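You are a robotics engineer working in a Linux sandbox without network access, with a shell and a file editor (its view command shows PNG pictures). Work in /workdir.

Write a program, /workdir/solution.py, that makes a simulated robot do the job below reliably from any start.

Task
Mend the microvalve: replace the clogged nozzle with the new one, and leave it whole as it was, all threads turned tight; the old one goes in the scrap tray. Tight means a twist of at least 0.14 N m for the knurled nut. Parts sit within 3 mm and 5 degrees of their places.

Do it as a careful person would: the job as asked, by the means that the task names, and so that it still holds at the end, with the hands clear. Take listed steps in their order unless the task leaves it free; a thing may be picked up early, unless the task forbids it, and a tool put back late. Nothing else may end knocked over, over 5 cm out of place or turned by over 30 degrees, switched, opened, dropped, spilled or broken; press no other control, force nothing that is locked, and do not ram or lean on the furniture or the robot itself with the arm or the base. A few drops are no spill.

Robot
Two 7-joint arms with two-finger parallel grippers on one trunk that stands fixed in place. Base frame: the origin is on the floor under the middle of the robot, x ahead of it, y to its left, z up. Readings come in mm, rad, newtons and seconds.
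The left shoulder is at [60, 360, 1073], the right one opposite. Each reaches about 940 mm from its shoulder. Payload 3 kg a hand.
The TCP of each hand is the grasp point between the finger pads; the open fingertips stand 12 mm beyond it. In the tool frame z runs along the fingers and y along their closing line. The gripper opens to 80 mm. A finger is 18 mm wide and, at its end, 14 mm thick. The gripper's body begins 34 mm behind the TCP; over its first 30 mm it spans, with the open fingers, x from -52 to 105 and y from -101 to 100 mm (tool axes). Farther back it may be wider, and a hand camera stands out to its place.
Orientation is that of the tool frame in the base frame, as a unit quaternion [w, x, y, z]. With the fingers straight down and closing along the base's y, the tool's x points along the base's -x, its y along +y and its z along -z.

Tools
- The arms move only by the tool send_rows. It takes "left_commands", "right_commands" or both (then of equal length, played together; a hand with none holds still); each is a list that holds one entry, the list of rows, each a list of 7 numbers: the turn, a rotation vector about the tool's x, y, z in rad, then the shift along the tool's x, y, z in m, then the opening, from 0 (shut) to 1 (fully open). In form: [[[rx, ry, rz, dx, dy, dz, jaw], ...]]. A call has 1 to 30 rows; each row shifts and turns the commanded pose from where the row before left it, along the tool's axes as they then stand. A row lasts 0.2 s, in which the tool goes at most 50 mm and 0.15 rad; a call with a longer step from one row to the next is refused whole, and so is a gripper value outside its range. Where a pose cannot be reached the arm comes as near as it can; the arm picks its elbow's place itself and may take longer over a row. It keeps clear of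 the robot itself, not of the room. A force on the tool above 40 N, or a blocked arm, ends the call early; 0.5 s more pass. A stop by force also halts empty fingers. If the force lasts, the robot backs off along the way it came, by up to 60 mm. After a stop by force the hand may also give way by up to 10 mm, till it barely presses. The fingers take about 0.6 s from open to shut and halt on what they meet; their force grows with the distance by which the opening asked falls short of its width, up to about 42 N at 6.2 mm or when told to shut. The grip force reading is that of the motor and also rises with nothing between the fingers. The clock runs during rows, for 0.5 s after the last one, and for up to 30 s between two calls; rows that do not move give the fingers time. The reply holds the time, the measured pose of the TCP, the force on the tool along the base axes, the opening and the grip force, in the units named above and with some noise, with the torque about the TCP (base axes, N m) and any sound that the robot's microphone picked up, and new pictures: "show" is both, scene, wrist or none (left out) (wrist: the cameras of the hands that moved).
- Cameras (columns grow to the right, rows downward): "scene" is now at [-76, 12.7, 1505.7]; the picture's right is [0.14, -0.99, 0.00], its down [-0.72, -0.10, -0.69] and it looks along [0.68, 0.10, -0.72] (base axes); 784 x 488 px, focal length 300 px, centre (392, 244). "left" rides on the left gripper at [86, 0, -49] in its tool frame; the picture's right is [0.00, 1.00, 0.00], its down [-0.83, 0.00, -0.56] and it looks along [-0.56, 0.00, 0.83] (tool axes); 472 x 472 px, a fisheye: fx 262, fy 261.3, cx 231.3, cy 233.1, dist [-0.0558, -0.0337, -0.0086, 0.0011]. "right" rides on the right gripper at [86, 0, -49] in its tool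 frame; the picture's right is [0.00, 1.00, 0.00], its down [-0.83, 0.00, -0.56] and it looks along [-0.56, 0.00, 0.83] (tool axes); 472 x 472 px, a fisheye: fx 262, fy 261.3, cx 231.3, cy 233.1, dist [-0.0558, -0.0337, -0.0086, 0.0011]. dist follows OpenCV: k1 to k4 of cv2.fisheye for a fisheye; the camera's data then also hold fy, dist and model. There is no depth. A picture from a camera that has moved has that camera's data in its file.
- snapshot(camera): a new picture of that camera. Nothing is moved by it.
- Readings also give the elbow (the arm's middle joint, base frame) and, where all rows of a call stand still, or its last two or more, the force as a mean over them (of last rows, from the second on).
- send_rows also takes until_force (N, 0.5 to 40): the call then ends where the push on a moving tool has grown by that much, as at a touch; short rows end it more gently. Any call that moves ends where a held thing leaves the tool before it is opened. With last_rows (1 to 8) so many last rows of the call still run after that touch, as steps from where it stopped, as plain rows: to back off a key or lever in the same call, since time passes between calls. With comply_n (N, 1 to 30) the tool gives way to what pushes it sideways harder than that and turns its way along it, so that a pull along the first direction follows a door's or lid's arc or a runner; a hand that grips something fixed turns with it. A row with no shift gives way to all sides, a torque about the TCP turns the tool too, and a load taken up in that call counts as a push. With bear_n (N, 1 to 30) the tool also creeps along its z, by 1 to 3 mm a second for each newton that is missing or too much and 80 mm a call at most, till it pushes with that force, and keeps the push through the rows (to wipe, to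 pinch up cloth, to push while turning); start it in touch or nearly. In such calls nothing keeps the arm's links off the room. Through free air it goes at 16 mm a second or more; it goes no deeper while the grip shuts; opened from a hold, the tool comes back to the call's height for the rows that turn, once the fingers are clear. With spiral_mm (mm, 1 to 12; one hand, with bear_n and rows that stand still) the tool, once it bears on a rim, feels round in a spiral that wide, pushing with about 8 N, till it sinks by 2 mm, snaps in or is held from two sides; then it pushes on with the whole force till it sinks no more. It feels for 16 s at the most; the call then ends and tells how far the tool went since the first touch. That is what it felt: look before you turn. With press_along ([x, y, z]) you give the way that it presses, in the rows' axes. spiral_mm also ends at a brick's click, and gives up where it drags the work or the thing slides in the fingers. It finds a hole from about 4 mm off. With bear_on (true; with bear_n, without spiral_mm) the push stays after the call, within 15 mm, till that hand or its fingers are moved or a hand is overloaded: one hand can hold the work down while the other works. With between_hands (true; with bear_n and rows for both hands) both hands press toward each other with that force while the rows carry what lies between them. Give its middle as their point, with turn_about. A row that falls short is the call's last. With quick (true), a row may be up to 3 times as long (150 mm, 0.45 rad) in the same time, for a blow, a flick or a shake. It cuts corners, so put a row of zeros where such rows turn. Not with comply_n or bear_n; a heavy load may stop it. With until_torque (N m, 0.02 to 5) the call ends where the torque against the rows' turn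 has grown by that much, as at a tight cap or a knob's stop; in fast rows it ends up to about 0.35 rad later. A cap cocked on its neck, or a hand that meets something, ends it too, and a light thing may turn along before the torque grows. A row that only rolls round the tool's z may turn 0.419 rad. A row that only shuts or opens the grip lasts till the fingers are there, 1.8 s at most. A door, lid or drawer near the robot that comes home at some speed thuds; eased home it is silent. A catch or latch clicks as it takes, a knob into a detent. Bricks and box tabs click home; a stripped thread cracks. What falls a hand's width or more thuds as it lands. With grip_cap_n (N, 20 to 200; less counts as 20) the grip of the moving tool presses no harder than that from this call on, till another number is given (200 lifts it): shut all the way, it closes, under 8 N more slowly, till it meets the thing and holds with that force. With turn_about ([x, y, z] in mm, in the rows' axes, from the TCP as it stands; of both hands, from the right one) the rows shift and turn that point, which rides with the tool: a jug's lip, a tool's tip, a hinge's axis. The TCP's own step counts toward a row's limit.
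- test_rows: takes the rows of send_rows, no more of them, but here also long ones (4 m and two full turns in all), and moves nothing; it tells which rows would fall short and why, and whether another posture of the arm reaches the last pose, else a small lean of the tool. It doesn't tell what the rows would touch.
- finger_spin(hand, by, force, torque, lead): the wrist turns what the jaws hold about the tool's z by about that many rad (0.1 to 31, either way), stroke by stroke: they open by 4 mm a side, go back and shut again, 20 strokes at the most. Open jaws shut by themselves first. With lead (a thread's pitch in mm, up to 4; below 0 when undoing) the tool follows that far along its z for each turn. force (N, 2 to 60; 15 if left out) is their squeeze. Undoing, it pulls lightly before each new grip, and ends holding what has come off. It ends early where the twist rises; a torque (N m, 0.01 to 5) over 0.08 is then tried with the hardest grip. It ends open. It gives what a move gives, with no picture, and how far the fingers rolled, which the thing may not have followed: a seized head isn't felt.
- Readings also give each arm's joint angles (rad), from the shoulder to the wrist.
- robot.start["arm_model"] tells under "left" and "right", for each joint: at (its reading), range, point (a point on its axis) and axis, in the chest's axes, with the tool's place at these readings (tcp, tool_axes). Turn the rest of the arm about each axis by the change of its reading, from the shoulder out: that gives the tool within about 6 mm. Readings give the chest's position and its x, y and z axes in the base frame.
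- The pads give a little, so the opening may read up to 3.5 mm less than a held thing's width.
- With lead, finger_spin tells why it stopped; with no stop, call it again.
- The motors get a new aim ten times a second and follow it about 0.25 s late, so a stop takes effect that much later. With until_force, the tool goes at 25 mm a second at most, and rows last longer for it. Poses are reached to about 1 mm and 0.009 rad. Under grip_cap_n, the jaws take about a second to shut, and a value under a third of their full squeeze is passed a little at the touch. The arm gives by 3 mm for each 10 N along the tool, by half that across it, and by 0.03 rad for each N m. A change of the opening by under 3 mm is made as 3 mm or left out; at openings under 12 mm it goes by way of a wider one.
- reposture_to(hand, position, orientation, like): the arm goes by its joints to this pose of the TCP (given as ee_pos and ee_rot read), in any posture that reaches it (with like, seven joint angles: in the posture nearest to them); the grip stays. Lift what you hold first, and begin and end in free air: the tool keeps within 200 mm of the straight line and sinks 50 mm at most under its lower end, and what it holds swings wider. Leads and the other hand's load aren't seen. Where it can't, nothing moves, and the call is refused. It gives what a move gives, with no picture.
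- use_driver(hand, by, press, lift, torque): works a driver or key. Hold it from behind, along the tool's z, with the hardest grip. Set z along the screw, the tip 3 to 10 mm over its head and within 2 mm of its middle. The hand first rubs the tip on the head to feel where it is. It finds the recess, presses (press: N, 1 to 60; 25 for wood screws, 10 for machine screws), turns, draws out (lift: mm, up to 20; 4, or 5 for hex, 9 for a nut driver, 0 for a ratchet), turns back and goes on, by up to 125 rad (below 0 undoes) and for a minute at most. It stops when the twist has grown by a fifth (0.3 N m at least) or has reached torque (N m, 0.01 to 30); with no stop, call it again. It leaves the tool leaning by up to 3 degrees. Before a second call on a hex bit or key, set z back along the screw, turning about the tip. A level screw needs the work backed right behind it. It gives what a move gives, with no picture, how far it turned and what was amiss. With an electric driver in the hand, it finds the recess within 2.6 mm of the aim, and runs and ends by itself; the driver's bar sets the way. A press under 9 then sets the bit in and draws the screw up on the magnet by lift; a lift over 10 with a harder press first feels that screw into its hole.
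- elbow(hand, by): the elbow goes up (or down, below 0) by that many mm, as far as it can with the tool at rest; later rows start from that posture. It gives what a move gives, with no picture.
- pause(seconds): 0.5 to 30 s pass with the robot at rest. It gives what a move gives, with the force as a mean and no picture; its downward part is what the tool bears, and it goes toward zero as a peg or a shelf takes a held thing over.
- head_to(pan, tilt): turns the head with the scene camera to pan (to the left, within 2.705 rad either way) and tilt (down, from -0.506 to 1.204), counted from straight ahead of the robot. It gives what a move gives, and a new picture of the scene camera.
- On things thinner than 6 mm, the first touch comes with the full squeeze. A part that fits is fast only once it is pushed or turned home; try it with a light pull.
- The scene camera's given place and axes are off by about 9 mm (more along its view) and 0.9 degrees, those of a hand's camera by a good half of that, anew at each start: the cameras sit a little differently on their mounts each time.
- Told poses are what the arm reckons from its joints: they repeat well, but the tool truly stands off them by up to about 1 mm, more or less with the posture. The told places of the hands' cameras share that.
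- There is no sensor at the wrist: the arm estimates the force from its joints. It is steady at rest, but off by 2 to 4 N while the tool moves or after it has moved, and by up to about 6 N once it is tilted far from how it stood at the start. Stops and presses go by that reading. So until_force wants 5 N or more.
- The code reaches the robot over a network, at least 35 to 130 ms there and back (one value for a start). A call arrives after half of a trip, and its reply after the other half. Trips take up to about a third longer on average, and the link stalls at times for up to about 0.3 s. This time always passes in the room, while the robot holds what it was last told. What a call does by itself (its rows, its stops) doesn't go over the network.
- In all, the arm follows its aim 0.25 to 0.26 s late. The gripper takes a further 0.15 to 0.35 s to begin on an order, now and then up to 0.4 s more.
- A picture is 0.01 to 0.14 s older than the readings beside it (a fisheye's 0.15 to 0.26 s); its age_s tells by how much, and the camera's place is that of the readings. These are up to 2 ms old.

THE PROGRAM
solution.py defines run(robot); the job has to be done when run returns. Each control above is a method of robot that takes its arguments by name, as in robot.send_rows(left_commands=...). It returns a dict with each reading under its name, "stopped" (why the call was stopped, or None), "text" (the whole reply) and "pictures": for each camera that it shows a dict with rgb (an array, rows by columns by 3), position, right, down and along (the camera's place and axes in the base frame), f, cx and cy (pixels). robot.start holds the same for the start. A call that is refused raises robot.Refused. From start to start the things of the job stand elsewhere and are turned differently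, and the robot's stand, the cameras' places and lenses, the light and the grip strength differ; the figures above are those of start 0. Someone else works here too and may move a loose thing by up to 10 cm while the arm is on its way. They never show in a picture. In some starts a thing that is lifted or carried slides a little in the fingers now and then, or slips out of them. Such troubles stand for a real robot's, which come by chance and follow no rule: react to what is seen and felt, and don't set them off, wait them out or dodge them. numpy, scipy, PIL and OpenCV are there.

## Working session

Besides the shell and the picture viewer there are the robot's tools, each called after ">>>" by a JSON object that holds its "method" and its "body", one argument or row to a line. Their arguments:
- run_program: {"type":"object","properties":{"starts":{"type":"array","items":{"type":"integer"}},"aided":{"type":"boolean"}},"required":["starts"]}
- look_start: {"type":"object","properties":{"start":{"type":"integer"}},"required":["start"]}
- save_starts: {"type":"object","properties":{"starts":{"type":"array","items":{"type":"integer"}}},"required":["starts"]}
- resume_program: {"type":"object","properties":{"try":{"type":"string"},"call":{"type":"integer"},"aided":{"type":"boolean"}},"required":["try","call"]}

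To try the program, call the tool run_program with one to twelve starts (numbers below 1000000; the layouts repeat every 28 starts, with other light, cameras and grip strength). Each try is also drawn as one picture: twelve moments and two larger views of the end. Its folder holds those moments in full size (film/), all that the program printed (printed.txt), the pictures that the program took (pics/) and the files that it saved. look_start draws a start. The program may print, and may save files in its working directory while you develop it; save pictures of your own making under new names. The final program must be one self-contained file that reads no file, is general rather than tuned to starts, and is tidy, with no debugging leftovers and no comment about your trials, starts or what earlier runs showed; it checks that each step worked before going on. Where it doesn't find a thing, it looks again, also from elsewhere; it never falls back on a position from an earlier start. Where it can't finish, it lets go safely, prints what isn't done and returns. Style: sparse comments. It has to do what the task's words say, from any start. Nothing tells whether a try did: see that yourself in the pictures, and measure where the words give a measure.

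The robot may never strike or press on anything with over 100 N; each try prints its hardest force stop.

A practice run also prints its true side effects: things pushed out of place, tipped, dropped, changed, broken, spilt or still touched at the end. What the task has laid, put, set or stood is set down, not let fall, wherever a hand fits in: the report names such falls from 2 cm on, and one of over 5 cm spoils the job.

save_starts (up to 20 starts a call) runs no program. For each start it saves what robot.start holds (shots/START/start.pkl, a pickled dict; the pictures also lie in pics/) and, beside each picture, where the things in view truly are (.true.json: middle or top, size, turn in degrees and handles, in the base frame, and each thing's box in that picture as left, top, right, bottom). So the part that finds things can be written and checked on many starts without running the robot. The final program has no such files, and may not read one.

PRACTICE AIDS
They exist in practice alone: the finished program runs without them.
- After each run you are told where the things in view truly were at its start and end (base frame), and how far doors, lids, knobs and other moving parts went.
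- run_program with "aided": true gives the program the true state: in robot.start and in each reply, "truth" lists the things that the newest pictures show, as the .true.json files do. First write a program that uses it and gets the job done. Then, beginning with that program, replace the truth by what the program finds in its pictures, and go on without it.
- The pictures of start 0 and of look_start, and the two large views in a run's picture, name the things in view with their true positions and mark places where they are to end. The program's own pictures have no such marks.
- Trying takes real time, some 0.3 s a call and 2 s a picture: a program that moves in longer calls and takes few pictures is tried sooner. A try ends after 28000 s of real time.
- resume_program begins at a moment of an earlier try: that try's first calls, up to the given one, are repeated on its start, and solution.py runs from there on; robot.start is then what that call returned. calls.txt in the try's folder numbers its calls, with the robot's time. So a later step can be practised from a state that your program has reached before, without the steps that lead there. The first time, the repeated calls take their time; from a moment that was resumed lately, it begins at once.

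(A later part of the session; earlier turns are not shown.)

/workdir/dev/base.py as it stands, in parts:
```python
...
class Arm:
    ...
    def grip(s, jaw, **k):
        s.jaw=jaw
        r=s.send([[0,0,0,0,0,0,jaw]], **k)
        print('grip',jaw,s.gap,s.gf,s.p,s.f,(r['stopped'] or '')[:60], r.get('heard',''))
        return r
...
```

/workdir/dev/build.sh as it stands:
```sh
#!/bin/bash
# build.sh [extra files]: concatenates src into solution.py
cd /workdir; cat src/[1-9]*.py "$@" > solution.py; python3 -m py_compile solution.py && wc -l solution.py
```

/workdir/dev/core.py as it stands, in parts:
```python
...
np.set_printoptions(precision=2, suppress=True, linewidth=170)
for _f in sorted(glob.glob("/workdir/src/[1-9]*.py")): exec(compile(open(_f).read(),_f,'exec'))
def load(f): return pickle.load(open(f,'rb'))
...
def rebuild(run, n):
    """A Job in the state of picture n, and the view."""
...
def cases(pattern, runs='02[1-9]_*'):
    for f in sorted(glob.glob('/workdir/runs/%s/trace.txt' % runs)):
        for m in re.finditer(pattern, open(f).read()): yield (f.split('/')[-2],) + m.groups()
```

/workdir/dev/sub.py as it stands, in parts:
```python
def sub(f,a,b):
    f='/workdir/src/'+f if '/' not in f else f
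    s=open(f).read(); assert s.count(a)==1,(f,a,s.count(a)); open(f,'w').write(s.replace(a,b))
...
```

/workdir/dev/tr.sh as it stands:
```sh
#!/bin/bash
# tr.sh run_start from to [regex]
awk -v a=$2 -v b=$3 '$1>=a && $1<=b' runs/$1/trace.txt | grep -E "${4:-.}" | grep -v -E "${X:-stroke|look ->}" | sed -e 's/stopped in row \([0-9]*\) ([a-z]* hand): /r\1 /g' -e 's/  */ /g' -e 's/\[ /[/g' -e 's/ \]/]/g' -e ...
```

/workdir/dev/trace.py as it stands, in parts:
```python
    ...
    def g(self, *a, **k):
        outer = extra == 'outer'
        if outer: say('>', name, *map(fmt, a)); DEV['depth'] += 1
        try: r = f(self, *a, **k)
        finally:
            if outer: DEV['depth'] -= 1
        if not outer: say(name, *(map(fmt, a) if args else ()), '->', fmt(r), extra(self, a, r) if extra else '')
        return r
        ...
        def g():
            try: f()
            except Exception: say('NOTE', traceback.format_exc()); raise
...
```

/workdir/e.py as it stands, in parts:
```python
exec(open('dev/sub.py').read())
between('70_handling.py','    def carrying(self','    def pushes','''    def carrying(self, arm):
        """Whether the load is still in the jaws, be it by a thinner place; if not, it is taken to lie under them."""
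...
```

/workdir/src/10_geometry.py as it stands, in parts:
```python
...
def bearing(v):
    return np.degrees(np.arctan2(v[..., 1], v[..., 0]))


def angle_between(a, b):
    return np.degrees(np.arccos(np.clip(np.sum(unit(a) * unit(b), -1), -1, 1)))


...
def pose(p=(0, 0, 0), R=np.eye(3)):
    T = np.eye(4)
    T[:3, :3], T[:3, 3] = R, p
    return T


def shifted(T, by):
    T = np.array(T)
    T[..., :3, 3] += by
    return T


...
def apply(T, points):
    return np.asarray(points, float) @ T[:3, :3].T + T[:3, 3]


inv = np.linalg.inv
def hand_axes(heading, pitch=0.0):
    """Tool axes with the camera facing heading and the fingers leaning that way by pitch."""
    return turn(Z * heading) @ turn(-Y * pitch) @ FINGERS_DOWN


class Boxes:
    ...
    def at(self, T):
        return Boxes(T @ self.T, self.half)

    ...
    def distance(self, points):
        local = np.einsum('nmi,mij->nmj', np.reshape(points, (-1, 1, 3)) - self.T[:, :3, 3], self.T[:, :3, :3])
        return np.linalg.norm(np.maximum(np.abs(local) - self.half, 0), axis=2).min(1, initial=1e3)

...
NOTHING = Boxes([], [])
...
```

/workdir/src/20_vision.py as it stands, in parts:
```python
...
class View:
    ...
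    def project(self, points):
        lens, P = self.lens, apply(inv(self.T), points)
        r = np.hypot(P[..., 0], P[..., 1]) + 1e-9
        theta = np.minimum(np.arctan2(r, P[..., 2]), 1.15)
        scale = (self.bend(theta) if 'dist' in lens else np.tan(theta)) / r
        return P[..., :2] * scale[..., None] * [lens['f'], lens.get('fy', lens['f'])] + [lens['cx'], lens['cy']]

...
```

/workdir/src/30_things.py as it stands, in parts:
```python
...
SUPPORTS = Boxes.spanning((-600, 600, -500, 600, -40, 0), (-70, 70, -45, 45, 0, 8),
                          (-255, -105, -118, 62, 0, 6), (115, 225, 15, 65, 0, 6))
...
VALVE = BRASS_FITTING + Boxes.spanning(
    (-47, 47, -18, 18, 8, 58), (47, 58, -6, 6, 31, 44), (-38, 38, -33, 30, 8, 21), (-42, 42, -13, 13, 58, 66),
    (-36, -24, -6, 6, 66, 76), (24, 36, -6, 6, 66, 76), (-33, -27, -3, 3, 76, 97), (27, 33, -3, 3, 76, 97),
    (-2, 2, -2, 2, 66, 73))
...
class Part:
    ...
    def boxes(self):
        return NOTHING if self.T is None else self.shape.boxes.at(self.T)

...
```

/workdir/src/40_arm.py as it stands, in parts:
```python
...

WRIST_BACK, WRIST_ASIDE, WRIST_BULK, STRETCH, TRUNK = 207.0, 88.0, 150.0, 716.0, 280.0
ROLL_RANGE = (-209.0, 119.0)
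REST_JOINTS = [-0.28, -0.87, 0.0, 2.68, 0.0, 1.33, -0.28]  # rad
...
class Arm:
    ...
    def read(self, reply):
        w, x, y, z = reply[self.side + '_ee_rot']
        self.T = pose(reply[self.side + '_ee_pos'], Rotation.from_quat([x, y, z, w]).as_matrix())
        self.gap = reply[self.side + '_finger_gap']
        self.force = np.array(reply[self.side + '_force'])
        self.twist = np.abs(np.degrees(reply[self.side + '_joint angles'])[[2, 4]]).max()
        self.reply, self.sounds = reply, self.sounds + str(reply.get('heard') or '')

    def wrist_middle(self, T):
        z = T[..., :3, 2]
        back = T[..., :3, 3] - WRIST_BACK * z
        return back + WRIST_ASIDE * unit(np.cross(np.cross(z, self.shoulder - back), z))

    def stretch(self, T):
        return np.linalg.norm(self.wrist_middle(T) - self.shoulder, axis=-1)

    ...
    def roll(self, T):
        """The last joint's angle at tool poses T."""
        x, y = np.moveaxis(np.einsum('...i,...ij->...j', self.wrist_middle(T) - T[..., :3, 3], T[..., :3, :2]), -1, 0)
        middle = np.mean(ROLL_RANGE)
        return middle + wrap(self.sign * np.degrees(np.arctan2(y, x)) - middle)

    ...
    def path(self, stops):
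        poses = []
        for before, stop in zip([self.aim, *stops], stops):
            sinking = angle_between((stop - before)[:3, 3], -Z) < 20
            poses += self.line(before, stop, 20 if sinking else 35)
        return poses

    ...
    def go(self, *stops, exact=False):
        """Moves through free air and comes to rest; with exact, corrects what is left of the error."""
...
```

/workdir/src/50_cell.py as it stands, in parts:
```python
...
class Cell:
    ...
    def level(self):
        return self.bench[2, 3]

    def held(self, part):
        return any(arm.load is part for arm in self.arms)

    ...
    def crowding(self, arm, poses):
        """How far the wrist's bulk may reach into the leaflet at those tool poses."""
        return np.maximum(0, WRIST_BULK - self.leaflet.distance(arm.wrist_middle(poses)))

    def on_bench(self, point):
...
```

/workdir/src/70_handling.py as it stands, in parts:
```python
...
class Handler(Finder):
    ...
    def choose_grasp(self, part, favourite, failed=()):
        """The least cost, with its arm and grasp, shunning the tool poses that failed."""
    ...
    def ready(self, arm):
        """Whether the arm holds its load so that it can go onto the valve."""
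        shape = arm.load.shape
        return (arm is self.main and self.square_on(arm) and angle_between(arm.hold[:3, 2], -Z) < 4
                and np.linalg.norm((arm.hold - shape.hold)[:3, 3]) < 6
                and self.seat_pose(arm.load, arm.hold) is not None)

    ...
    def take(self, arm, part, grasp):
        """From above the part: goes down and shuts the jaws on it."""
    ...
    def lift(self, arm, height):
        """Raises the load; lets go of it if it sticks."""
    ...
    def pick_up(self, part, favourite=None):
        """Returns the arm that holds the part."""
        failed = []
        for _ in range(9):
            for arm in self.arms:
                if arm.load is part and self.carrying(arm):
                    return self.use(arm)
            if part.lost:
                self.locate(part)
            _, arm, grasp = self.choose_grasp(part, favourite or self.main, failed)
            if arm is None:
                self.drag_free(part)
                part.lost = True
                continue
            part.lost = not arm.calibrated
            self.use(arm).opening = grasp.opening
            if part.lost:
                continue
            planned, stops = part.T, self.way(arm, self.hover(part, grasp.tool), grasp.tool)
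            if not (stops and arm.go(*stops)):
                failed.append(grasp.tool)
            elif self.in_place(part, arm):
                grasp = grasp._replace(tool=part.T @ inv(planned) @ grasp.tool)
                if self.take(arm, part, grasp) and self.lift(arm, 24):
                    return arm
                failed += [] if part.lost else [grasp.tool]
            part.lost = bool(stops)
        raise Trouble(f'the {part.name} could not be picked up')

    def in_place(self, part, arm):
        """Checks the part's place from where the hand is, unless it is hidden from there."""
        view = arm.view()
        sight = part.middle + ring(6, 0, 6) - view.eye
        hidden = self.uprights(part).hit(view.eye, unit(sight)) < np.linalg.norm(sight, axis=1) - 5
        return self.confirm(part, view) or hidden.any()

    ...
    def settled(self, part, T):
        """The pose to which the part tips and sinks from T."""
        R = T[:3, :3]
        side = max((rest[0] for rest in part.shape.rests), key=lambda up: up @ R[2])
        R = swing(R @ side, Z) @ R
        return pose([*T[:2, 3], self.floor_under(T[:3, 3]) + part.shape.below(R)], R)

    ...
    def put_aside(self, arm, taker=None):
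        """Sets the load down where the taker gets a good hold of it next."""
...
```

View /workdir/a.png

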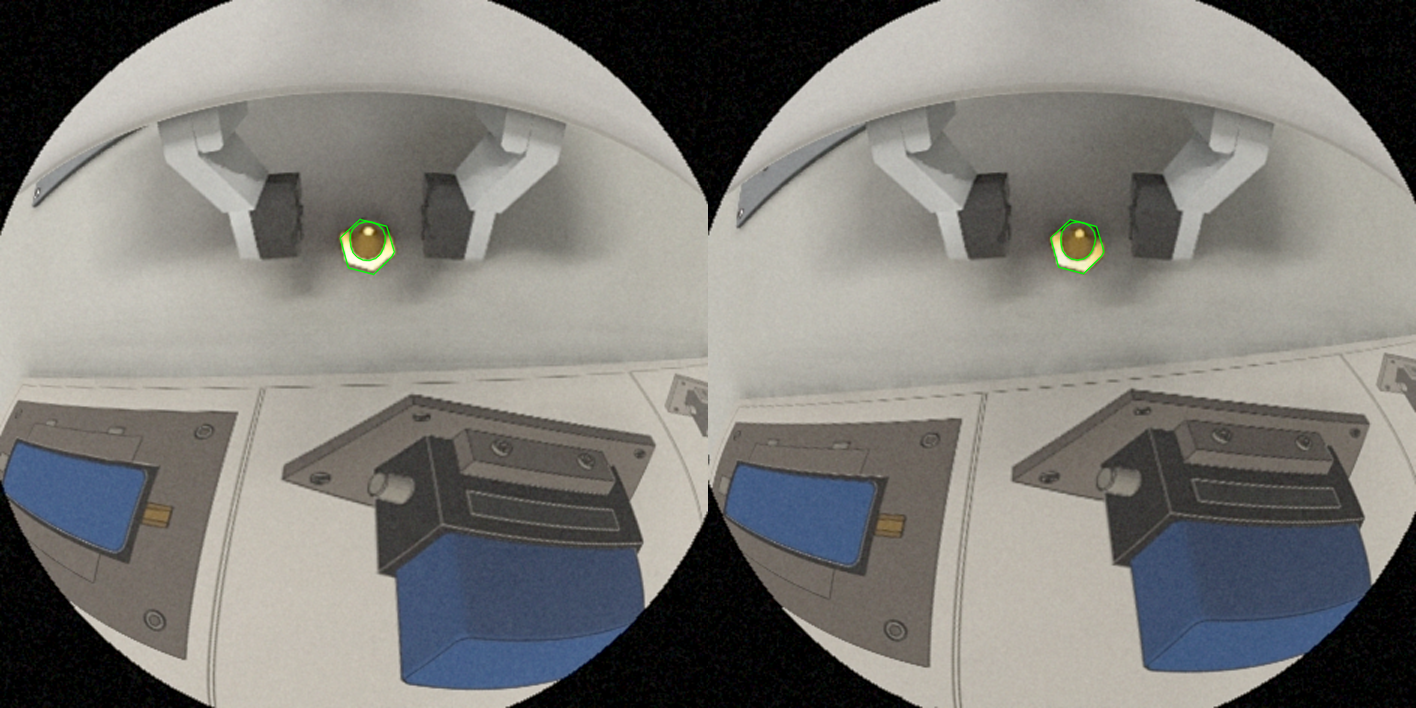

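```bash
cd /workdir; W=200 N=14 X="stroke|unreach" dev/tr.sh 053_start555 595 660; grep -l "on something outside" runs/0[345]*/trace.txt; python3 - <<'E'
exec(open('/workdir/dev/core.py').read())
J,A,v=rebuild('053_start555',28)
B=inv(J.bench)
print([(p.name, apply(B,p.middle).round()) for p in J.parts])
print('shoulder',apply(B,A.shoulder))
for h,p in ((-105,[41.2,149.8,39.1]),(-105,[42.2,157.1,22.2]),(-122,[43,161,16])):
    T=J.bench@pose(p,hand_axes(h,-40)); w=A.wrist_middle(T)
    print(apply(B,w), 'back',apply(B,T[:3,3]-207*T[:3,2]),'leaflet',J.leaflet.distance(w),'valve',VALVE.at(J.bench).distance(w),'hood',J.hood.boxes.distance(w), A.stretch(T), A.roll(T))
E
sed -n '/^2[3-9][0-9] 54/p' runs/053_start555/calls.txt; ls runs/053_start555/film
```

```text
 595 confirm new nozzle v31 -> True <[44.1 163. 14.5] y-60 t0@-60> err[1. -0.9 -0.3] dyaw3 tt0
 601 feel <[43.4 161.7 16.] h-120 p-40> 7 -> True <[43.5 161.8 38.1] h-120 p-40> j46 gap34.5 r6 the arm was blocked 
 604 feel <[43.4 161.7 16.] h-120 p-40> 9 -> True <[43.7 152. 43.1] h-120 p-40> j48 gap34.5 r3 the arm was blocked 
 606 > locate new nozzle
 606 > withdraw R
 624 look -> v32 <[54. 172.5 73.6] h45 p-0>
 630 look -> v33 <[47.4 148.4 71.1] h-60 p-0>
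 630 measure new nozzle (v32,v33) [40.8 160.2 11.6] -> (0.9,<[42.6 161.7 14.5] y57 t0@57>) m0.88 err[-1. -0.8 -0.3] dyaw0 tt0
 630 choose_grasp -> (65.6,R,<[42.6 161.7 15.9] h57 p30> open34 grip17 hold[0.7 -0. 1.2]) 
 630 > withdraw L
 638 untwist <[-479.8 79.7 403.8] h45 p-0> -> None NOTE twist 1
 648 confirm new nozzle v34 -> True <[41.8 162.2 14.5] y57 t0@57> err[-1.2 0.2 -0.3] dyaw-0 tt0
 654 TEXT r12 the arm was blocked; the commanded pose is now the measured one
 654 feel <[41.8 162.2 15.9] h57 p30> 7 -> True <[40.7 161.9 17.3] h57 p30> j46 gap34.5 r12 the arm was blocke 
runs/053_start555/trace.txt
[('hood', array([211., -91.,  23.])), ('nut', array([ -50., -110.,    7.])), ('nut', array([111., -70.,   7.])), ('heater plate', array([ 190., -190.,    5.])), ('clogged nozzle', array([  55., -162.,   19.])), ('new nozzle', array([ 43., 162.,  15.])), ('scrap tray', array([  54., -163.,   11.]))]
shoulder [-113.39 -684.48  353.7 ]
[  2.07 -46.49 141.73] back [  6.76  21.28 197.67] leaflet [292.55] valve [67.18] hood [193.37] 682.1286357449209 -171.50143555003203
[  3.4  -39.24 124.86] back [  7.76  28.58 180.77] leaflet [278.16] valve [51.44] hood [186.27] 694.513591355141 -171.28400205855456
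[ -8.93 -25.61 130.34] back [-27.51  48.16 174.57] leaflet [271.12] valve [44.15] hood [202.64] 703.5031444391842 -141.44009809207225
00_0s.png
01_39s.png
02_76s.png
03_132s.png
04_191s.png
05_273s.png
06_342s.png
07_480s.png
08_677s.png
09_839s.png
10_987s.png
11_1139s.png
```

```bash
cd /workdir; grep -c "the arm was blocked" runs/04[4678]_*/trace.txt runs/05*/trace.txt | grep -v ":0"; python3 - <<'E'
exec(open('/workdir/dev/core.py').read())
J,A,v=rebuild('053_start555',22)
c=v.project(J.new.middle).round().astype(int)
for dy in range(-22,23,3):
    y,x=c[1]+dy,c[0]
    print(dy, v.lens['rgb'][y,x], v.rgb[y,x], 'red %.2f yel %.2f lev %.2f'%(v.red[y,x],v.yellow[y,x],v.level[y,x]))
E
grep -h "confirm new nozzle.*False" runs/04[0-8]_*/trace.txt runs/05*/trace.txt -H | cut -c1-170 | sed 's/  */ /g'
```

```text
runs/053_start555/trace.txt:6
-22 [120 114 103] [0.71 0.7  0.68] red 0.01 yel 0.01 lev 0.69
-19 [87 75 48] [0.51 0.46 0.32] red 0.05 yel 0.12 lev 0.54
-16 [251 244 210] [1.49 1.49 1.38] red 0.00 yel 0.04 lev 1.40
-13 [243 234 204] [1.44 1.43 1.34] red 0.01 yel 0.04 lev 1.33
-10 [99 67 25] [0.59 0.41 0.16] red 0.14 yel 0.32 lev 0.44
-7 [115  85  33] [0.68 0.52 0.22] red 0.13 yel 0.35 lev 0.47
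-4 [118  86  31] [0.7  0.52 0.2 ] red 0.13 yel 0.37 lev 0.48
-1 [120  87  35] [0.71 0.53 0.23] red 0.13 yel 0.36 lev 0.48
2 [113  81  28] [0.67 0.49 0.18] red 0.13 yel 0.39 lev 0.46
5 [187 169  96] [1.11 1.03 0.63] red 0.04 yel 0.24 lev 0.86
8 [253 236 149] [1.5  1.44 0.98] red 0.02 yel 0.19 lev 1.20
11 [70 54 23] [0.41 0.33 0.15] red 0.08 yel 0.24 lev 0.37
14 [71 62 55] [0.42 0.38 0.36] red 0.05 yel 0.03 lev 0.36
17 [53 48 45] [0.31 0.29 0.3 ] red 0.03 yel 0.00 lev 0.30
20 [57 51 48] [0.34 0.31 0.32] red 0.03 yel -0.01 lev 0.33
runs/040_start338/trace.txt: 399 confirm new nozzle v16 -> False <[-5.6 71.9 9.8] y-168 t90@102>
runs/044_start424/trace.txt: 385 confirm new nozzle v15 -> False <[-95.5 -72.3 13.6] y-144 t50@70> err[ 0.9 4. -3.2] dyaw3 truetilt22
runs/047_start452/trace.txt: 396 confirm new nozzle v17 -> False <[-95.1 -72.4 13.8] y-145 t51@69> err[ 1.3 3.5 -3.4] dyaw2 truetilt22
runs/048_start480/trace.txt: 393 confirm new nozzle v15 -> False <[-95.3 -72.6 14.2] y-144 t50@67> err[ 1.5 3.4 -3.1] dyaw3 truetilt22
runs/048_start488/trace.txt: 396 confirm new nozzle v17 -> False <[ 4.6 72.2 14.5] y-67 t0@-67> err[-71.1 48.2 0.1] dyaw1 truetilt0
runs/053_start555/trace.txt: 381 confirm new nozzle v15 -> False <[116.3 130.2 14.5] y-174 t0@-174> err[ 29. -75.1 -0.3] dyaw9 truetilt0
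runs/053_start555/trace.txt: 448 confirm new nozzle v22 -> False <[ 42.6 162.3 14.5] y61 t0@61> err[-0.5 -0.3 -0.3] dyaw4 truetilt0
runs/053_start555/trace.txt: 494 confirm new nozzle v25 -> False <[ 42.7 161.5 14.5] y-63 t0@-63> err[-1.1 -1. -0.3] dyaw1 truetilt0
```

```bash
cd /workdir; python3 - <<'E'
exec(open('dev/sub.py').read())
sub('70_handling.py', """            _, arm, grasp = self.choose_grasp(part, favourite or self.main, failed)
""", """            shunned = [tool for middle, tool in failed if np.linalg.norm(middle - part.middle) < 12]
            _, arm, grasp = self.choose_grasp(part, favourite or self.main, shunned)
""")
sub('70_handling.py', """            if not (stops and arm.go(*stops)):
                failed.append(grasp.tool)
            elif self.in_place(part, arm):
                grasp = grasp._replace(tool=part.T @ inv(planned) @ grasp.tool)
                if self.take(arm, part, grasp) and self.lift(arm, 24):
                    return arm
                failed += [] if part.lost else [grasp.tool]
            part.lost = bool(stops)
""", """            if stops and arm.go(*stops) and self.in_place(part, arm):
                grasp = grasp._replace(tool=part.T @ inv(planned) @ grasp.tool)
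                if self.take(arm, part, grasp) and self.lift(arm, 24):
                    return arm
            if not part.lost:
                failed.append((part.middle, grasp.tool))
            part.lost = bool(stops)
""")
sub('50_cell.py', '''        """How far the wrist's bulk may reach into the leaflet at those tool poses."""
        return np.maximum(0, WRIST_BULK - self.leaflet.distance(arm.wrist_middle(poses)))
''', '''        """The cost of the forearm coming near the leaflet, and the wrist near anything big, at those tool poses."""
        wrist, big = arm.wrist_middle(poses), (SUPPORTS + VALVE).at(self.bench)
        big += NOTHING if self.held(self.hood) else self.hood.boxes
        return np.maximum(0, FOREARM - self.leaflet.distance(wrist)) + 4 * np.maximum(0, WRIST - big.distance(wrist))
''')
sub('40_arm.py', "WRIST_BACK, WRIST_ASIDE, WRIST_BULK, STRETCH, TRUNK = 207.0, 88.0, 150.0, 716.0, 280.0\n", "WRIST_BACK, WRIST_ASIDE, STRETCH, TRUNK = 207.0, 88.0, 716.0, 280.0\nWRIST, FOREARM = 90.0, 150.0  # the room they want about the wrist's middle\n")
E
grep -n WRIST_BULK src/*.py; cat /tmp/t5.py | head -40; python3 - <<'E'
exec(open('/workdir/dev/core.py').read())
import time
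Arm.reaches=lambda s,st: True
J,A,v=rebuild('053_start555',28)
for a in J.arms: a.calibrated=True
t=time.time(); c,arm,g=J.choose_grasp(J.new,A); print(time.time()-t)
T=inv(J.bench)@g.tool; print(c,arm.side,T[:3,3],bearing(-T[:3,0]),np.degrees(np.arcsin(-T[2,0])), J.crowding(arm,g.tool[None]))
E
```

```text
exec(open('dev/core.py').read())
import time
from multiprocessing import Pool
Arm.reaches=lambda s,st: True
def sim(case):
    run,n,main=case
    J,A,v=rebuild(run,n); part=J.new; log=[]; t0=time.time()
    J.main=J.arms[main=='R']
    for k in range(8):
        c,arm,g=J.choose_grasp(part,J.main)
        if arm is None: log.append('none'); break
        arm.T=arm.aim=shifted(g.tool,Z*24); arm.load,arm.grip,arm.hold=part,g.grip,g.hold; arm.gap=arm.opening=g.grip.width
        if J.ready(arm): log.append('READY'); break
        def sd(arm,tool):
            part.T=J.settled(part,tool@arm.hold); part.regrips+=[tool]; arm.load=None; arm.T=arm.aim=shifted(tool,Z*40)
            log.append('%s p%.0f>%.0f t%.0f %s'%(arm.side[0],np.degrees(np.arcsin(-g.tool[2,0])),np.degrees(np.arcsin(-tool[2,0])),angle_between(part.T[:3,2],Z),apply(inv(J.bench),part.middle)[:2].round()))
        J.set_down=sd; J.put_aside(arm)
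    return case,log,round(time.time()-t0)
for r in Pool(2).imap(sim,[('047_start469',n,'L') for n in (27,30,33,36)]+[('047_start468',17,'R'),('047_start449',15,'R'),('047_start450',17,'R'),('047_start452',17,'R')]): print(*r)
0.5592169761657715
70.26802459977986 left [ 42.65 161.55  14.5 ] 87.55505512981155 -4.110798001656612e-05 [0.]
```

```bash
cd /workdir; cat > /tmp/t6.py <<'E'
import sys
src=sys.argv[1]
exec(open('/workdir/dev/core.py').read().replace('/workdir/src/','/workdir/%s/'%src))
import time,os,re
from multiprocessing import Pool
Arm.reaches=lambda s,st: True
def sim(case):
    run,n,idx=case
    J,A,v=rebuild(run,n); part=J.parts[idx]; log=[]; t0=time.time(); A.load=None
    main=[l for l in open('/workdir/runs/%s/trace.txt'%run) if 'grasp grip34' in l]
    m=[l.split() for l in open('/workdir/runs/%s/trace.txt'%run) if ' merit ' in l]
    if m: J.main=J.arms[float(m[1][-1])>float(m[0][-1])]
    for k in range(8):
        c,arm,g=J.choose_grasp(part,J.main)
        if arm is None: log.append('none'); break
        arm.T=arm.aim=shifted(g.tool,Z*24); arm.load,arm.grip,arm.hold=part,g.grip,g.hold; arm.gap=arm.opening=g.grip.width
        if J.ready(arm): log.append('READY'); break
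        def sd(arm,tool):
            part.T=J.settled(part,tool@arm.hold); part.regrips+=[tool]; arm.load=None; arm.T=arm.aim=shifted(tool,Z*40)
            W=lambda T:(SUPPORTS+VALVE).at(J.bench).distance(arm.wrist_middle(T))[0]
            log.append('%s p%.0f>%.0f t%.0f w%.0f,%.0f'%(arm.side[0],np.degrees(np.arcsin(-g.tool[2,0])),np.degrees(np.arcsin(-tool[2,0])),angle_between(part.T[:3,2],Z),W(g.tool),W(tool)))
        J.set_down=sd; J.put_aside(arm)
    return run,log,round(time.time()-t0)
cases=[('052_start537',10,0)]
for d in sorted(glob.glob('/workdir/runs/05[03]_start*')):
    t=open(d+'/trace.txt').read(); m=re.search(r'confirm new nozzle v(\d+) -> True',t)
    if m and t.count('> locate new nozzle')>1: cases.append((os.path.basename(d),int(m.group(1)),5))
for r in Pool(2).imap(sim,cases): print(*r,flush=True)
E
python3 /tmp/t6.py src_v2; echo; python3 /tmp/t6.py src
```

```text
052_start537 ['r p25>-65 t90 w229,200', 'r p-50>30 t0 w205,186', 'READY'] 7
050_start533 ['r p25>-50 t0 w174,159', 'READY'] 2
050_start534 ['r p-5>-5 t90 w133,230', 'r p-45>30 t0 w218,161', 'READY'] 12
050_start535 ['l p5>5 t0 w125,131', 'READY'] 2
050_start536 ['r p15>-10 t0 w204,214', 'READY'] 2
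050_start539 ['r p20>20 t0 w182,181', 'READY'] 2
050_start541 ['r p30>25 t0 w113,170', 'READY'] 2
050_start543 ['r p-0>-0 t0 w159,231', 'READY'] 4
053_start551 ['r p-10>-5 t0 w108,216', 'READY'] 2
053_start552 ['r p-0>-0 t90 w166,210', 'r p25>-55 t0 w176,198', 'READY'] 12
053_start553 ['l p5>-0 t90 w207,213', 'l p10>-60 t0 w221,146', 'READY'] 9
053_start554 ['READY'] 1
053_start555 ['r p-40>-35 t0 w47,141', 'READY'] 2

052_start537 ['r p25>-65 t90 w229,200', 'r p-50>30 t0 w205,186', 'READY'] 8
050_start533 ['r p25>-50 t0 w174,159', 'READY'] 2
050_start534 ['r p-5>-5 t90 w133,230', 'r p-45>30 t0 w218,161', 'READY'] 13
050_start535 ['l p5>5 t0 w125,131', 'READY'] 2
050_start536 ['r p15>-10 t0 w204,214', 'READY'] 2
050_start539 ['r p20>20 t0 w182,181', 'READY'] 2
050_start541 ['r p30>25 t0 w113,170', 'READY'] 2
050_start543 ['r p-0>-0 t0 w159,231', 'READY'] 4
053_start551 ['r p-10>-5 t0 w108,216', 'READY'] 2
053_start552 ['r p-0>-0 t90 w166,210', 'r p25>-55 t0 w176,198', 'READY'] 13
053_start553 ['l p5>-0 t90 w207,213', 'l p10>-60 t0 w221,146', 'READY'] 10
053_start554 ['READY'] 1
053_start555 ['l p-0>-0 t0 w172,222', 'READY'] 2
```

```bash
cd /workdir; cat dev/drops.py; dev/build.sh dev/trace.py
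```

```text
# ---- development: lets every part fall once on its way
DROPPED = set()
_travel = Job.travel
def travel(self, arm, goal):
    part = arm.load
    if part is None or part in DROPPED or DEV['rng'].random() > (0.9 if part is self.plate else 0.55):
        if part: DROPPED.add(part)
        return _travel(self, arm, goal)
    DROPPED.add(part); rng = DEV['rng']
    for _ in range(200):
        xy = rng.uniform([-120, -110], [120, 90]); clear = self.uprights(part).distance(apply(self.bench, [*xy, 20]))[0]
        T = pose(apply(self.bench, [*xy, rng.uniform(70, 150)]), turn([*rng.uniform(-25, 25, 2), 0]) @ hand_axes(rng.uniform(0, 360)))
        if 0.8 * part.shape.radius < clear < part.shape.radius + 45 and arm.leeway(T) > 0 and arm.body().clearance(T, self.obstacles())[0] > 10 and self.way(arm, T): break
    else: return _travel(self, arm, goal)
    _travel(self, arm, T)
    say('NOTE DROP', part.name, fmt(arm.T))
    arm.jaws(arm.grip.width + 20); arm.jaws(0.0); arm.go(shifted(T, Z * 25))
    return False
Job.travel = travel
def run(robot):
    DEV['rng'] = np.random.default_rng(int(robot.start['pictures']['scene']['rgb'].sum()))
    job = Job(robot); skip = False
    for name, step in job.steps():
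        if skip and 'hood' not in name: continue
        try: step()
        except Exception as e:
            say('NOTE FAIL', name, traceback.format_exc()[-600:] if not isinstance(e, Trouble) else e); print('FAIL', name, repr(e)); skip = True
            try: job.clear_hands()
            except Exception: break
    job.clear_hands()
1999 solution.py
```

>>> {"method": "run_program", "body": {
  "starts": [556,557,558,559,561,562,565,571,577,580,581,583],
  "aided": true
}}

```text
start 556: the program ran to its end; ended at 852 s after 355 calls; force stops 0; side effects: none; picture: runs/054_start556/film.png
truly, at the start (base frame, mm): nozzle middle [645.0, 30.0, 734.0], turned -106.0 degrees; nozzle hood middle [523.0, 40.0, 802.0], turned -90.0 degrees; scrap top [392.0, -115.0, 724.0], turned -29.0 degrees; scrap tray middle [392.0, -115.0, 731.0], turned -29.0 degrees; leaflet middle [798.0, 89.0, 853.0], turned -90.0 degrees
truly, at the end (base frame, mm): nozzle hood middle [523.0, 40.0, 802.0], turned -90.0 degrees; clogged nozzle middle [392.0, -116.0, 738.0], turned -105.0 degrees; scrap top [392.0, -115.0, 724.0], turned -29.0 degrees
real 1144 s, 30 pictures

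start 557: the program ran to its end; ended at 879 s after 358 calls; force stops 0; side effects: none; picture: runs/054_start557/film.png
truly, at the start (base frame, mm): nozzle middle [558.0, -23.0, 734.0], turned -75.0 degrees; nozzle hood middle [589.0, 80.0, 802.0], turned -45.0 degrees; scrap top [634.0, -91.0, 724.0], turned 41.0 degrees; leaflet middle [780.0, 230.0, 853.0], turned -36.0 degrees; scrap tray middle [634.0, -91.0, 731.0], turned 41.0 degrees
truly, at the end (base frame, mm): nozzle middle [589.0, 80.0, 800.0], turned -45.0 degrees; nozzle hood middle [589.0, 80.0, 802.0], turned -45.0 degrees; clogged nozzle middle [610.0, -110.0, 738.0], turned -59.0 degrees; scrap top [634.0, -91.0, 724.0], turned 41.0 degrees
real 1138 s, 35 pictures

start 558: the program ran to its end; ended at 868 s after 362 calls; force stops 0; side effects: none; picture: runs/054_start558/film.png
truly, at the start (base frame, mm): nozzle middle [667.0, 114.0, 742.0], turned 29.0 degrees; nozzle hood middle [695.0, 45.0, 802.0], turned -45.0 degrees; scrap top [598.0, -37.0, 724.0], turned -39.0 degrees; scrap tray middle [598.0, -37.0, 731.0], turned -39.0 degrees; leaflet middle [864.0, 248.0, 853.0], turned -65.0 degrees
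truly, at the end (base frame, mm): nozzle middle [695.0, 45.0, 800.0], turned 75.0 degrees; nozzle hood middle [695.0, 45.0, 802.0], turned -45.0 degrees; clogged nozzle middle [599.0, -37.0, 738.0], turned -45.0 degrees; scrap top [598.0, -37.0, 724.0], turned -39.0 degrees
real 1132 s, 30 pictures

start 559: the program ran to its end; ended at 577 s after 270 calls; force stops 0; side effects: none; picture: runs/054_start559/film.png
truly, at the start (base frame, mm): nozzle middle [863.0, -112.0, 734.0], turned 50.0 degrees; nozzle hood middle [660.0, 80.0, 802.0], turned -45.0 degrees; scrap top [688.0, -80.0, 724.0], turned 102.0 degrees; scrap tray middle [688.0, -80.0, 731.0], turned 102.0 degrees; leaflet middle [881.0, 245.0, 853.0], turned -41.0 degrees
truly, at the end (base frame, mm): nozzle middle [895.0, -67.0, 734.0], turned 60.0 degrees; heater plate middle [433.0, 37.0, 724.0], turned -30.0 degrees; nozzle hood middle [516.0, -37.0, 744.0], turned -101.0 degrees; knurled nut middle [560.0, -46.0, 727.0], turned 89.0 degrees; knurled nut middle [718.0, -189.0, 727.0], turned 130.0 degrees; clogged nozzle middle [690.0, -80.0, 738.0], turned -60.0 degrees; scrap top [688.0, -80.0, 724.0], turned 102.0 degrees
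Stopped: the new nozzle could not be picked up. Not done: seat the new nozzle, put the heater plate back, screw the second nut on tight, screw the first nut on tight, snap the hood on, check the scrap tray
real 760 s, 50 pictures

start 561: the program ran to its end; ended at 909 s after 371 calls; force stops 0; side effects: none; picture: runs/054_start561/film.png
truly, at the start (base frame, mm): nozzle middle [580.0, -13.0, 728.0], turned 165.0 degrees; nozzle hood middle [660.0, 9.0, 802.0], turned -45.0 degrees; scrap top [656.0, -159.0, 724.0], turned 111.0 degrees; leaflet middle [736.0, 216.0, 853.0], turned -45.0 degrees; scrap tray middle [656.0, -159.0, 731.0], turned 111.0 degrees
truly, at the end (base frame, mm): nozzle middle [660.0, 10.0, 800.0], turned -105.0 degrees; nozzle hood middle [660.0, 9.0, 802.0], turned -45.0 degrees; clogged nozzle middle [658.0, -160.0, 738.0], turned -60.0 degrees; scrap top [656.0, -159.0, 724.0], turned 111.0 degrees
real 1183 s, 34 pictures

start 562: the program ran to its end; ended at 963 s after 427 calls; force stops 0; side effects: none; picture: runs/054_start562/film.png
truly, at the start (base frame, mm): nozzle middle [671.0, 99.0, 728.0], turned -103.0 degrees; nozzle hood middle [624.0, 45.0, 802.0], turned -45.0 degrees; scrap top [593.0, -126.0, 724.0], turned -8.0 degrees; scrap tray middle [593.0, -126.0, 731.0], turned -8.0 degrees; leaflet middle [830.0, 124.0, 853.0], turned -47.0 degrees
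truly, at the end (base frame, mm): nozzle hood middle [624.0, 45.0, 802.0], turned -45.0 degrees; clogged nozzle middle [594.0, -127.0, 738.0], turned -60.0 degrees; scrap top [593.0, -126.0, 724.0], turned -8.0 degrees
truly, parts that move: door lever turns from 0 (shut) to 40 (open) degrees: -0 at the start, -0 to -0 on the way, -0 at the end
real 1248 s, 42 pictures

start 565: the program ran to its end; ended at 875 s after 349 calls; force stops 0; side effects: none; picture: runs/054_start565/film.png
truly, at the start (base frame, mm): nozzle middle [574.0, -402.0, 734.0], turned -37.0 degrees; nozzle hood middle [473.0, -310.0, 802.0], turned -90.0 degrees; scrap top [355.0, -475.0, 724.0], turned 20.0 degrees; scrap tray middle [355.0, -475.0, 731.0], turned 20.0 degrees
truly, at the end (base frame, mm): nozzle middle [473.0, -310.0, 800.0], turned 30.0 degrees; nozzle hood middle [473.0, -310.0, 802.0], turned -90.0 degrees; clogged nozzle middle [356.0, -476.0, 738.0], turned -119.0 degrees; scrap top [355.0, -475.0, 724.0], turned 20.0 degrees; scrap tray middle [355.0, -475.0, 731.0], turned 20.0 degrees
real 1210 s, 27 pictures

start 571: the program ran to its end; ended at 892 s after 367 calls; force stops 0; side effects: none; picture: runs/054_start571/film.png
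truly, at the start (base frame, mm): nozzle middle [614.0, 147.0, 734.0], turned -167.0 degrees; nozzle hood middle [660.0, 80.0, 802.0], turned -45.0 degrees; scrap top [654.0, -65.0, 724.0], turned -23.0 degrees; scrap tray middle [654.0, -65.0, 731.0], turned -23.0 degrees; leaflet middle [873.0, 215.0, 853.0], turned -48.0 degrees
truly, at the end (base frame, mm): nozzle middle [660.0, 80.0, 800.0], turned -165.0 degrees; nozzle hood middle [660.0, 80.0, 802.0], turned -45.0 degrees; clogged nozzle middle [656.0, -65.0, 738.0], turned -75.0 degrees; scrap top [654.0, -65.0, 724.0], turned -23.0 degrees
real 1184 s, 32 pictures

start 577: the program ran to its end; ended at 932 s after 409 calls; force stops 0; side effects: none; picture: runs/054_start577/film.png
truly, at the start (base frame, mm): nozzle middle [397.0, 42.0, 734.0], turned 84.0 degrees; nozzle hood middle [473.0, 90.0, 802.0], turned -90.0 degrees; scrap top [385.0, -96.0, 724.0], turned -68.0 degrees; leaflet middle [725.0, -14.0, 853.0], turned -102.0 degrees; scrap tray middle [385.0, -96.0, 731.0], turned -68.0 degrees
truly, at the end (base frame, mm): nozzle hood middle [473.0, 90.0, 802.0], turned -90.0 degrees; clogged nozzle middle [385.0, -96.0, 738.0], turned -105.0 degrees; scrap top [385.0, -96.0, 724.0], turned -68.0 degrees
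real 1212 s, 40 pictures

start 580: the program ran to its end; ended at 1058 s after 470 calls; force stops 0; side effects: none; picture: runs/054_start580/film.png
truly, at the start (base frame, mm): nozzle middle [466.0, 121.0, 728.0], turned -165.0 degrees; nozzle hood middle [523.0, 40.0, 802.0], turned -90.0 degrees; scrap top [389.0, -117.0, 724.0], turned -69.0 degrees; scrap tray middle [389.0, -117.0, 731.0], turned -69.0 degrees; leaflet middle [723.0, 2.0, 853.0], turned -97.0 degrees
truly, at the end (base frame, mm): nozzle middle [523.0, 40.0, 800.0], turned 30.0 degrees; nozzle hood middle [523.0, 40.0, 802.0], turned -90.0 degrees; clogged nozzle middle [388.0, -117.0, 738.0], turned -90.0 degrees; scrap top [389.0, -117.0, 724.0], turned -69.0 degrees
real 1327 s, 45 pictures

start 581: the program ran to its end; ended at 1199 s after 511 calls; force stops 0; side effects: none; picture: runs/054_start581/film.png
truly, at the start (base frame, mm): nozzle middle [679.0, 73.0, 730.0], turned -119.0 degrees; nozzle hood middle [766.0, 45.0, 802.0], turned -45.0 degrees; scrap top [830.0, -150.0, 724.0], turned -29.0 degrees; scrap tray middle [830.0, -150.0, 731.0], turned -29.0 degrees
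truly, at the end (base frame, mm): heater plate middle [766.0, 46.0, 800.0], turned -45.0 degrees; nozzle hood middle [766.0, 45.0, 802.0], turned -45.0 degrees; knurled nut middle [745.0, 66.0, 812.0], turned 166.0 degrees; clogged nozzle middle [828.0, -162.0, 738.0], turned -105.0 degrees; scrap top [830.0, -150.0, 724.0], turned -29.0 degrees
real 1378 s, 56 pictures

start 583: the program ran to its end; ended at 880 s after 359 calls; force stops 0; side effects: none; picture: runs/054_start583/film.png
truly, at the start (base frame, mm): nozzle middle [799.0, 54.0, 734.0], turned -45.0 degrees; nozzle hood middle [624.0, 45.0, 802.0], turned -45.0 degrees; scrap top [548.0, -108.0, 724.0], turned -47.0 degrees; scrap tray middle [548.0, -108.0, 731.0], turned -47.0 degrees; leaflet middle [882.0, 217.0, 853.0], turned -57.0 degrees
truly, at the end (base frame, mm): nozzle middle [624.0, 45.0, 800.0], turned 15.0 degrees; nozzle hood middle [624.0, 45.0, 802.0], turned -45.0 degrees; clogged nozzle middle [548.0, -109.0, 738.0], turned -60.0 degrees; scrap top [548.0, -108.0, 724.0], turned -47.0 degrees
truly, parts that move: door lever turns from 0 (shut) to 40 (open) degrees: -0 at the start, -0 to -0 on the way, -0 at the end
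real 1162 s, 32 pictures
```

```bash
cd /workdir; W=200 N=70 X="stroke" dev/tr.sh 054_start559 350 580 | awk '!/unreachable/ || !s[$0]++' | head -60; grep -h "merit\|leaflet" runs/054_start559/trace.txt | cut -c1-200
```

```text
 397 feel <[29.8 0.1 111.8] h-128 p-0> 7 -> False <[29.7 0. 112.8] h-128 p0> j47 gap19.7 
 398 > put_aside R
 398 choose_grasp -> (0.0,R,<[230. -150. 15.5] h90 p0> open34 grip20 hold[0. 0. 8.5]) 
 398 > set_down R <[230. -150. 15.5] h-150 p-0>
 406 feel <[230. -150. 7.5] h-150 p-0> 6 -> True <[229. -149.6 16.1] h-150 p0> j50 gap19.7 r10 the force on the t 
 409 confirm nut v29 -> True <[229.5 -150.5 7.] y-150 t0@-143> err[-1.4 0.4 -0.4] dyaw-25 tt0
 409 > take_off heater plate
 419 feel <[-0. 0. 90.] h180 p-0> 7 -> False <[-0.1 -0.1 89.9] h-180 p-0> j40 gap34.7 
 421 grasp grip24 -> True <[-0.1 -0.1 89.9] h-180 p-0> j40 gap23.5 
 423 > put_aside R
 423 choose_grasp -> (1.8,R,<[-130. -190. 14.] h-165 p0> open38 grip24 hold[0. 0. 9.5]) 
 423 > set_down R <[-130.1 -190. 14.] h-165 p-0>
 430 feel <[-130.1 -190. 6.] h-165 p-0> 6 -> True <[-130.8 -190.2 14.2] h-165 p0> j56 gap23.5 r11 the force on the t 
 433 confirm heater plate v30 -> True <[-131.1 -189.6 4.5] y15 t0@-166> err[-0.2 0.3 0.1] dyaw0 tt0
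 433 > take_off clogged nozzle
 442 feel <[-0. 0. 80.5] h-150 p-0> 7 -> False <[-0.4 0.9 79.9] h-150 p-0> j45 gap28.6 
 445 grasp grip17 -> True <[0.4 0. 80.1] h-150 p0> j45 gap16.2 
 446 > scrap
 449 confirm scrap tray v31 -> True <[132.6 -94.6 11.] y-33 t0@147> err[-1. -0.7 -0.4] dyaw0 tt0
 449 > set_down R <[133.8 -92.5 18.1] h-165 p-0>
 454 feel <[133.8 -92.5 10.1] h-165 p-0> 6 -> True <[133.8 -92.1 18.1] h-165 p0> j46 gap16.2 r11 the force on the t 
 457 confirm clogged nozzle v32 -> True <[134. -92. 18.5] y-14 t0@166> err[-0.1 0.2 0.1] dyaw1 tt0
 457 in_tray -> True 
 457 > put_on new nozzle
 457 > locate new nozzle
 460 look -> v33 <[225.7 -23.1 89.7] h-150 p-0>
 466 look -> v34 <[265.9 43.6 69.5] h75 p30>
 466 measure new nozzle (v33,v34) [270.7 60.5 11.6] -> (0.9,<[270.3 61.9 14.5] y-14 t0@-14>) m0.93 err[0. 0.6 0.1] dyaw1 tt0
 466 choose_grasp -> (inf,None,None) 
 466 > drag_free new nozzle
 466 > locate new nozzle
 473 look -> v35 <[202.9 23.2 74.4] h-150 p-15>
 479 look -> v36 <[270.5 44.5 69.3] h90 p30>
 479 measure new nozzle (v35,v36) [269.8 61.6 11.6] -> (1.0,<[270.3 61.7 14.5] y46 t0@46>) m0.95 err[-0.1 0.5 0.1] dyaw1 tt0
 479 choose_grasp -> (inf,None,None) 
 479 > drag_free new nozzle
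 479 > locate new nozzle
 486 look -> v37 <[203.1 23.7 74.] h-150 p-15>
 491 look -> v38 <[269.9 43.3 69.1] h90 p30>
 491 measure new nozzle (v37,v38) [269.8 61.4 11.6] -> (1.0,<[270.4 61.7 14.5] y46 t0@46>) m0.95 err[-0.1 0.4 0.1] dyaw1 tt0
 491 choose_grasp -> (inf,None,None) 
 491 > drag_free new nozzle
 491 > locate new nozzle
 498 look -> v39 <[202.9 23.4 75.2] h-150 p-15>
 503 look -> v40 <[268.9 43.1 69.2] h90 p30>
 503 measure new nozzle (v39,v40) [269.6 61.6 11.6] -> (1.0,<[270.2 61.8 14.5] y-74 t0@-74>) m0.96 err[-0.1 0.6 0.1] dyaw2 tt0
 503 choose_grasp -> (inf,None,None) 
 503 > drag_free new nozzle
 503 > locate new nozzle
 510 look -> v41 <[203.4 23.6 75.] h-150 p-15>
 515 look -> v42 <[270.2 43.6 68.6] h90 p30>
 515 measure new nozzle (v41,v42) [269.9 61.6 11.6] -> (0.9,<[270.4 61.6 14.5] y46 t0@46>) m0.95 err[-0.1 0.4 0.1] dyaw1 tt0
 515 choose_grasp -> (inf,None,None) 
 515 > drag_free new nozzle
 515 > locate new nozzle
 522 look -> v43 <[203. 23.5 74.4] h-150 p-15>
 528 look -> v44 <[269.6 43.6 69.5] h90 p30>
 528 measure new nozzle (v43,v44) [269.6 61.3 11.6] -> (1.0,<[270.2 61.5 14.5] y-74 t0@-74>) m0.95 err[-0.3 0.4 0.1] dyaw1 tt0
 528 choose_grasp -> (inf,None,None) 
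 528 > drag_free new nozzle
   16  measure_leaflet (v1,v2) -> True ['<[ 32.7 277.  124.4] y4 t30@94>'] [[276.2  30.  160. ]]
   16  merit L -> 333 
   16  merit R -> 351 
   66  measure_leaflet (v3,v4) -> True ['<[ 35.  276.8 124.1] y4 t30@94>'] [[260.7  30.  160. ]]
```

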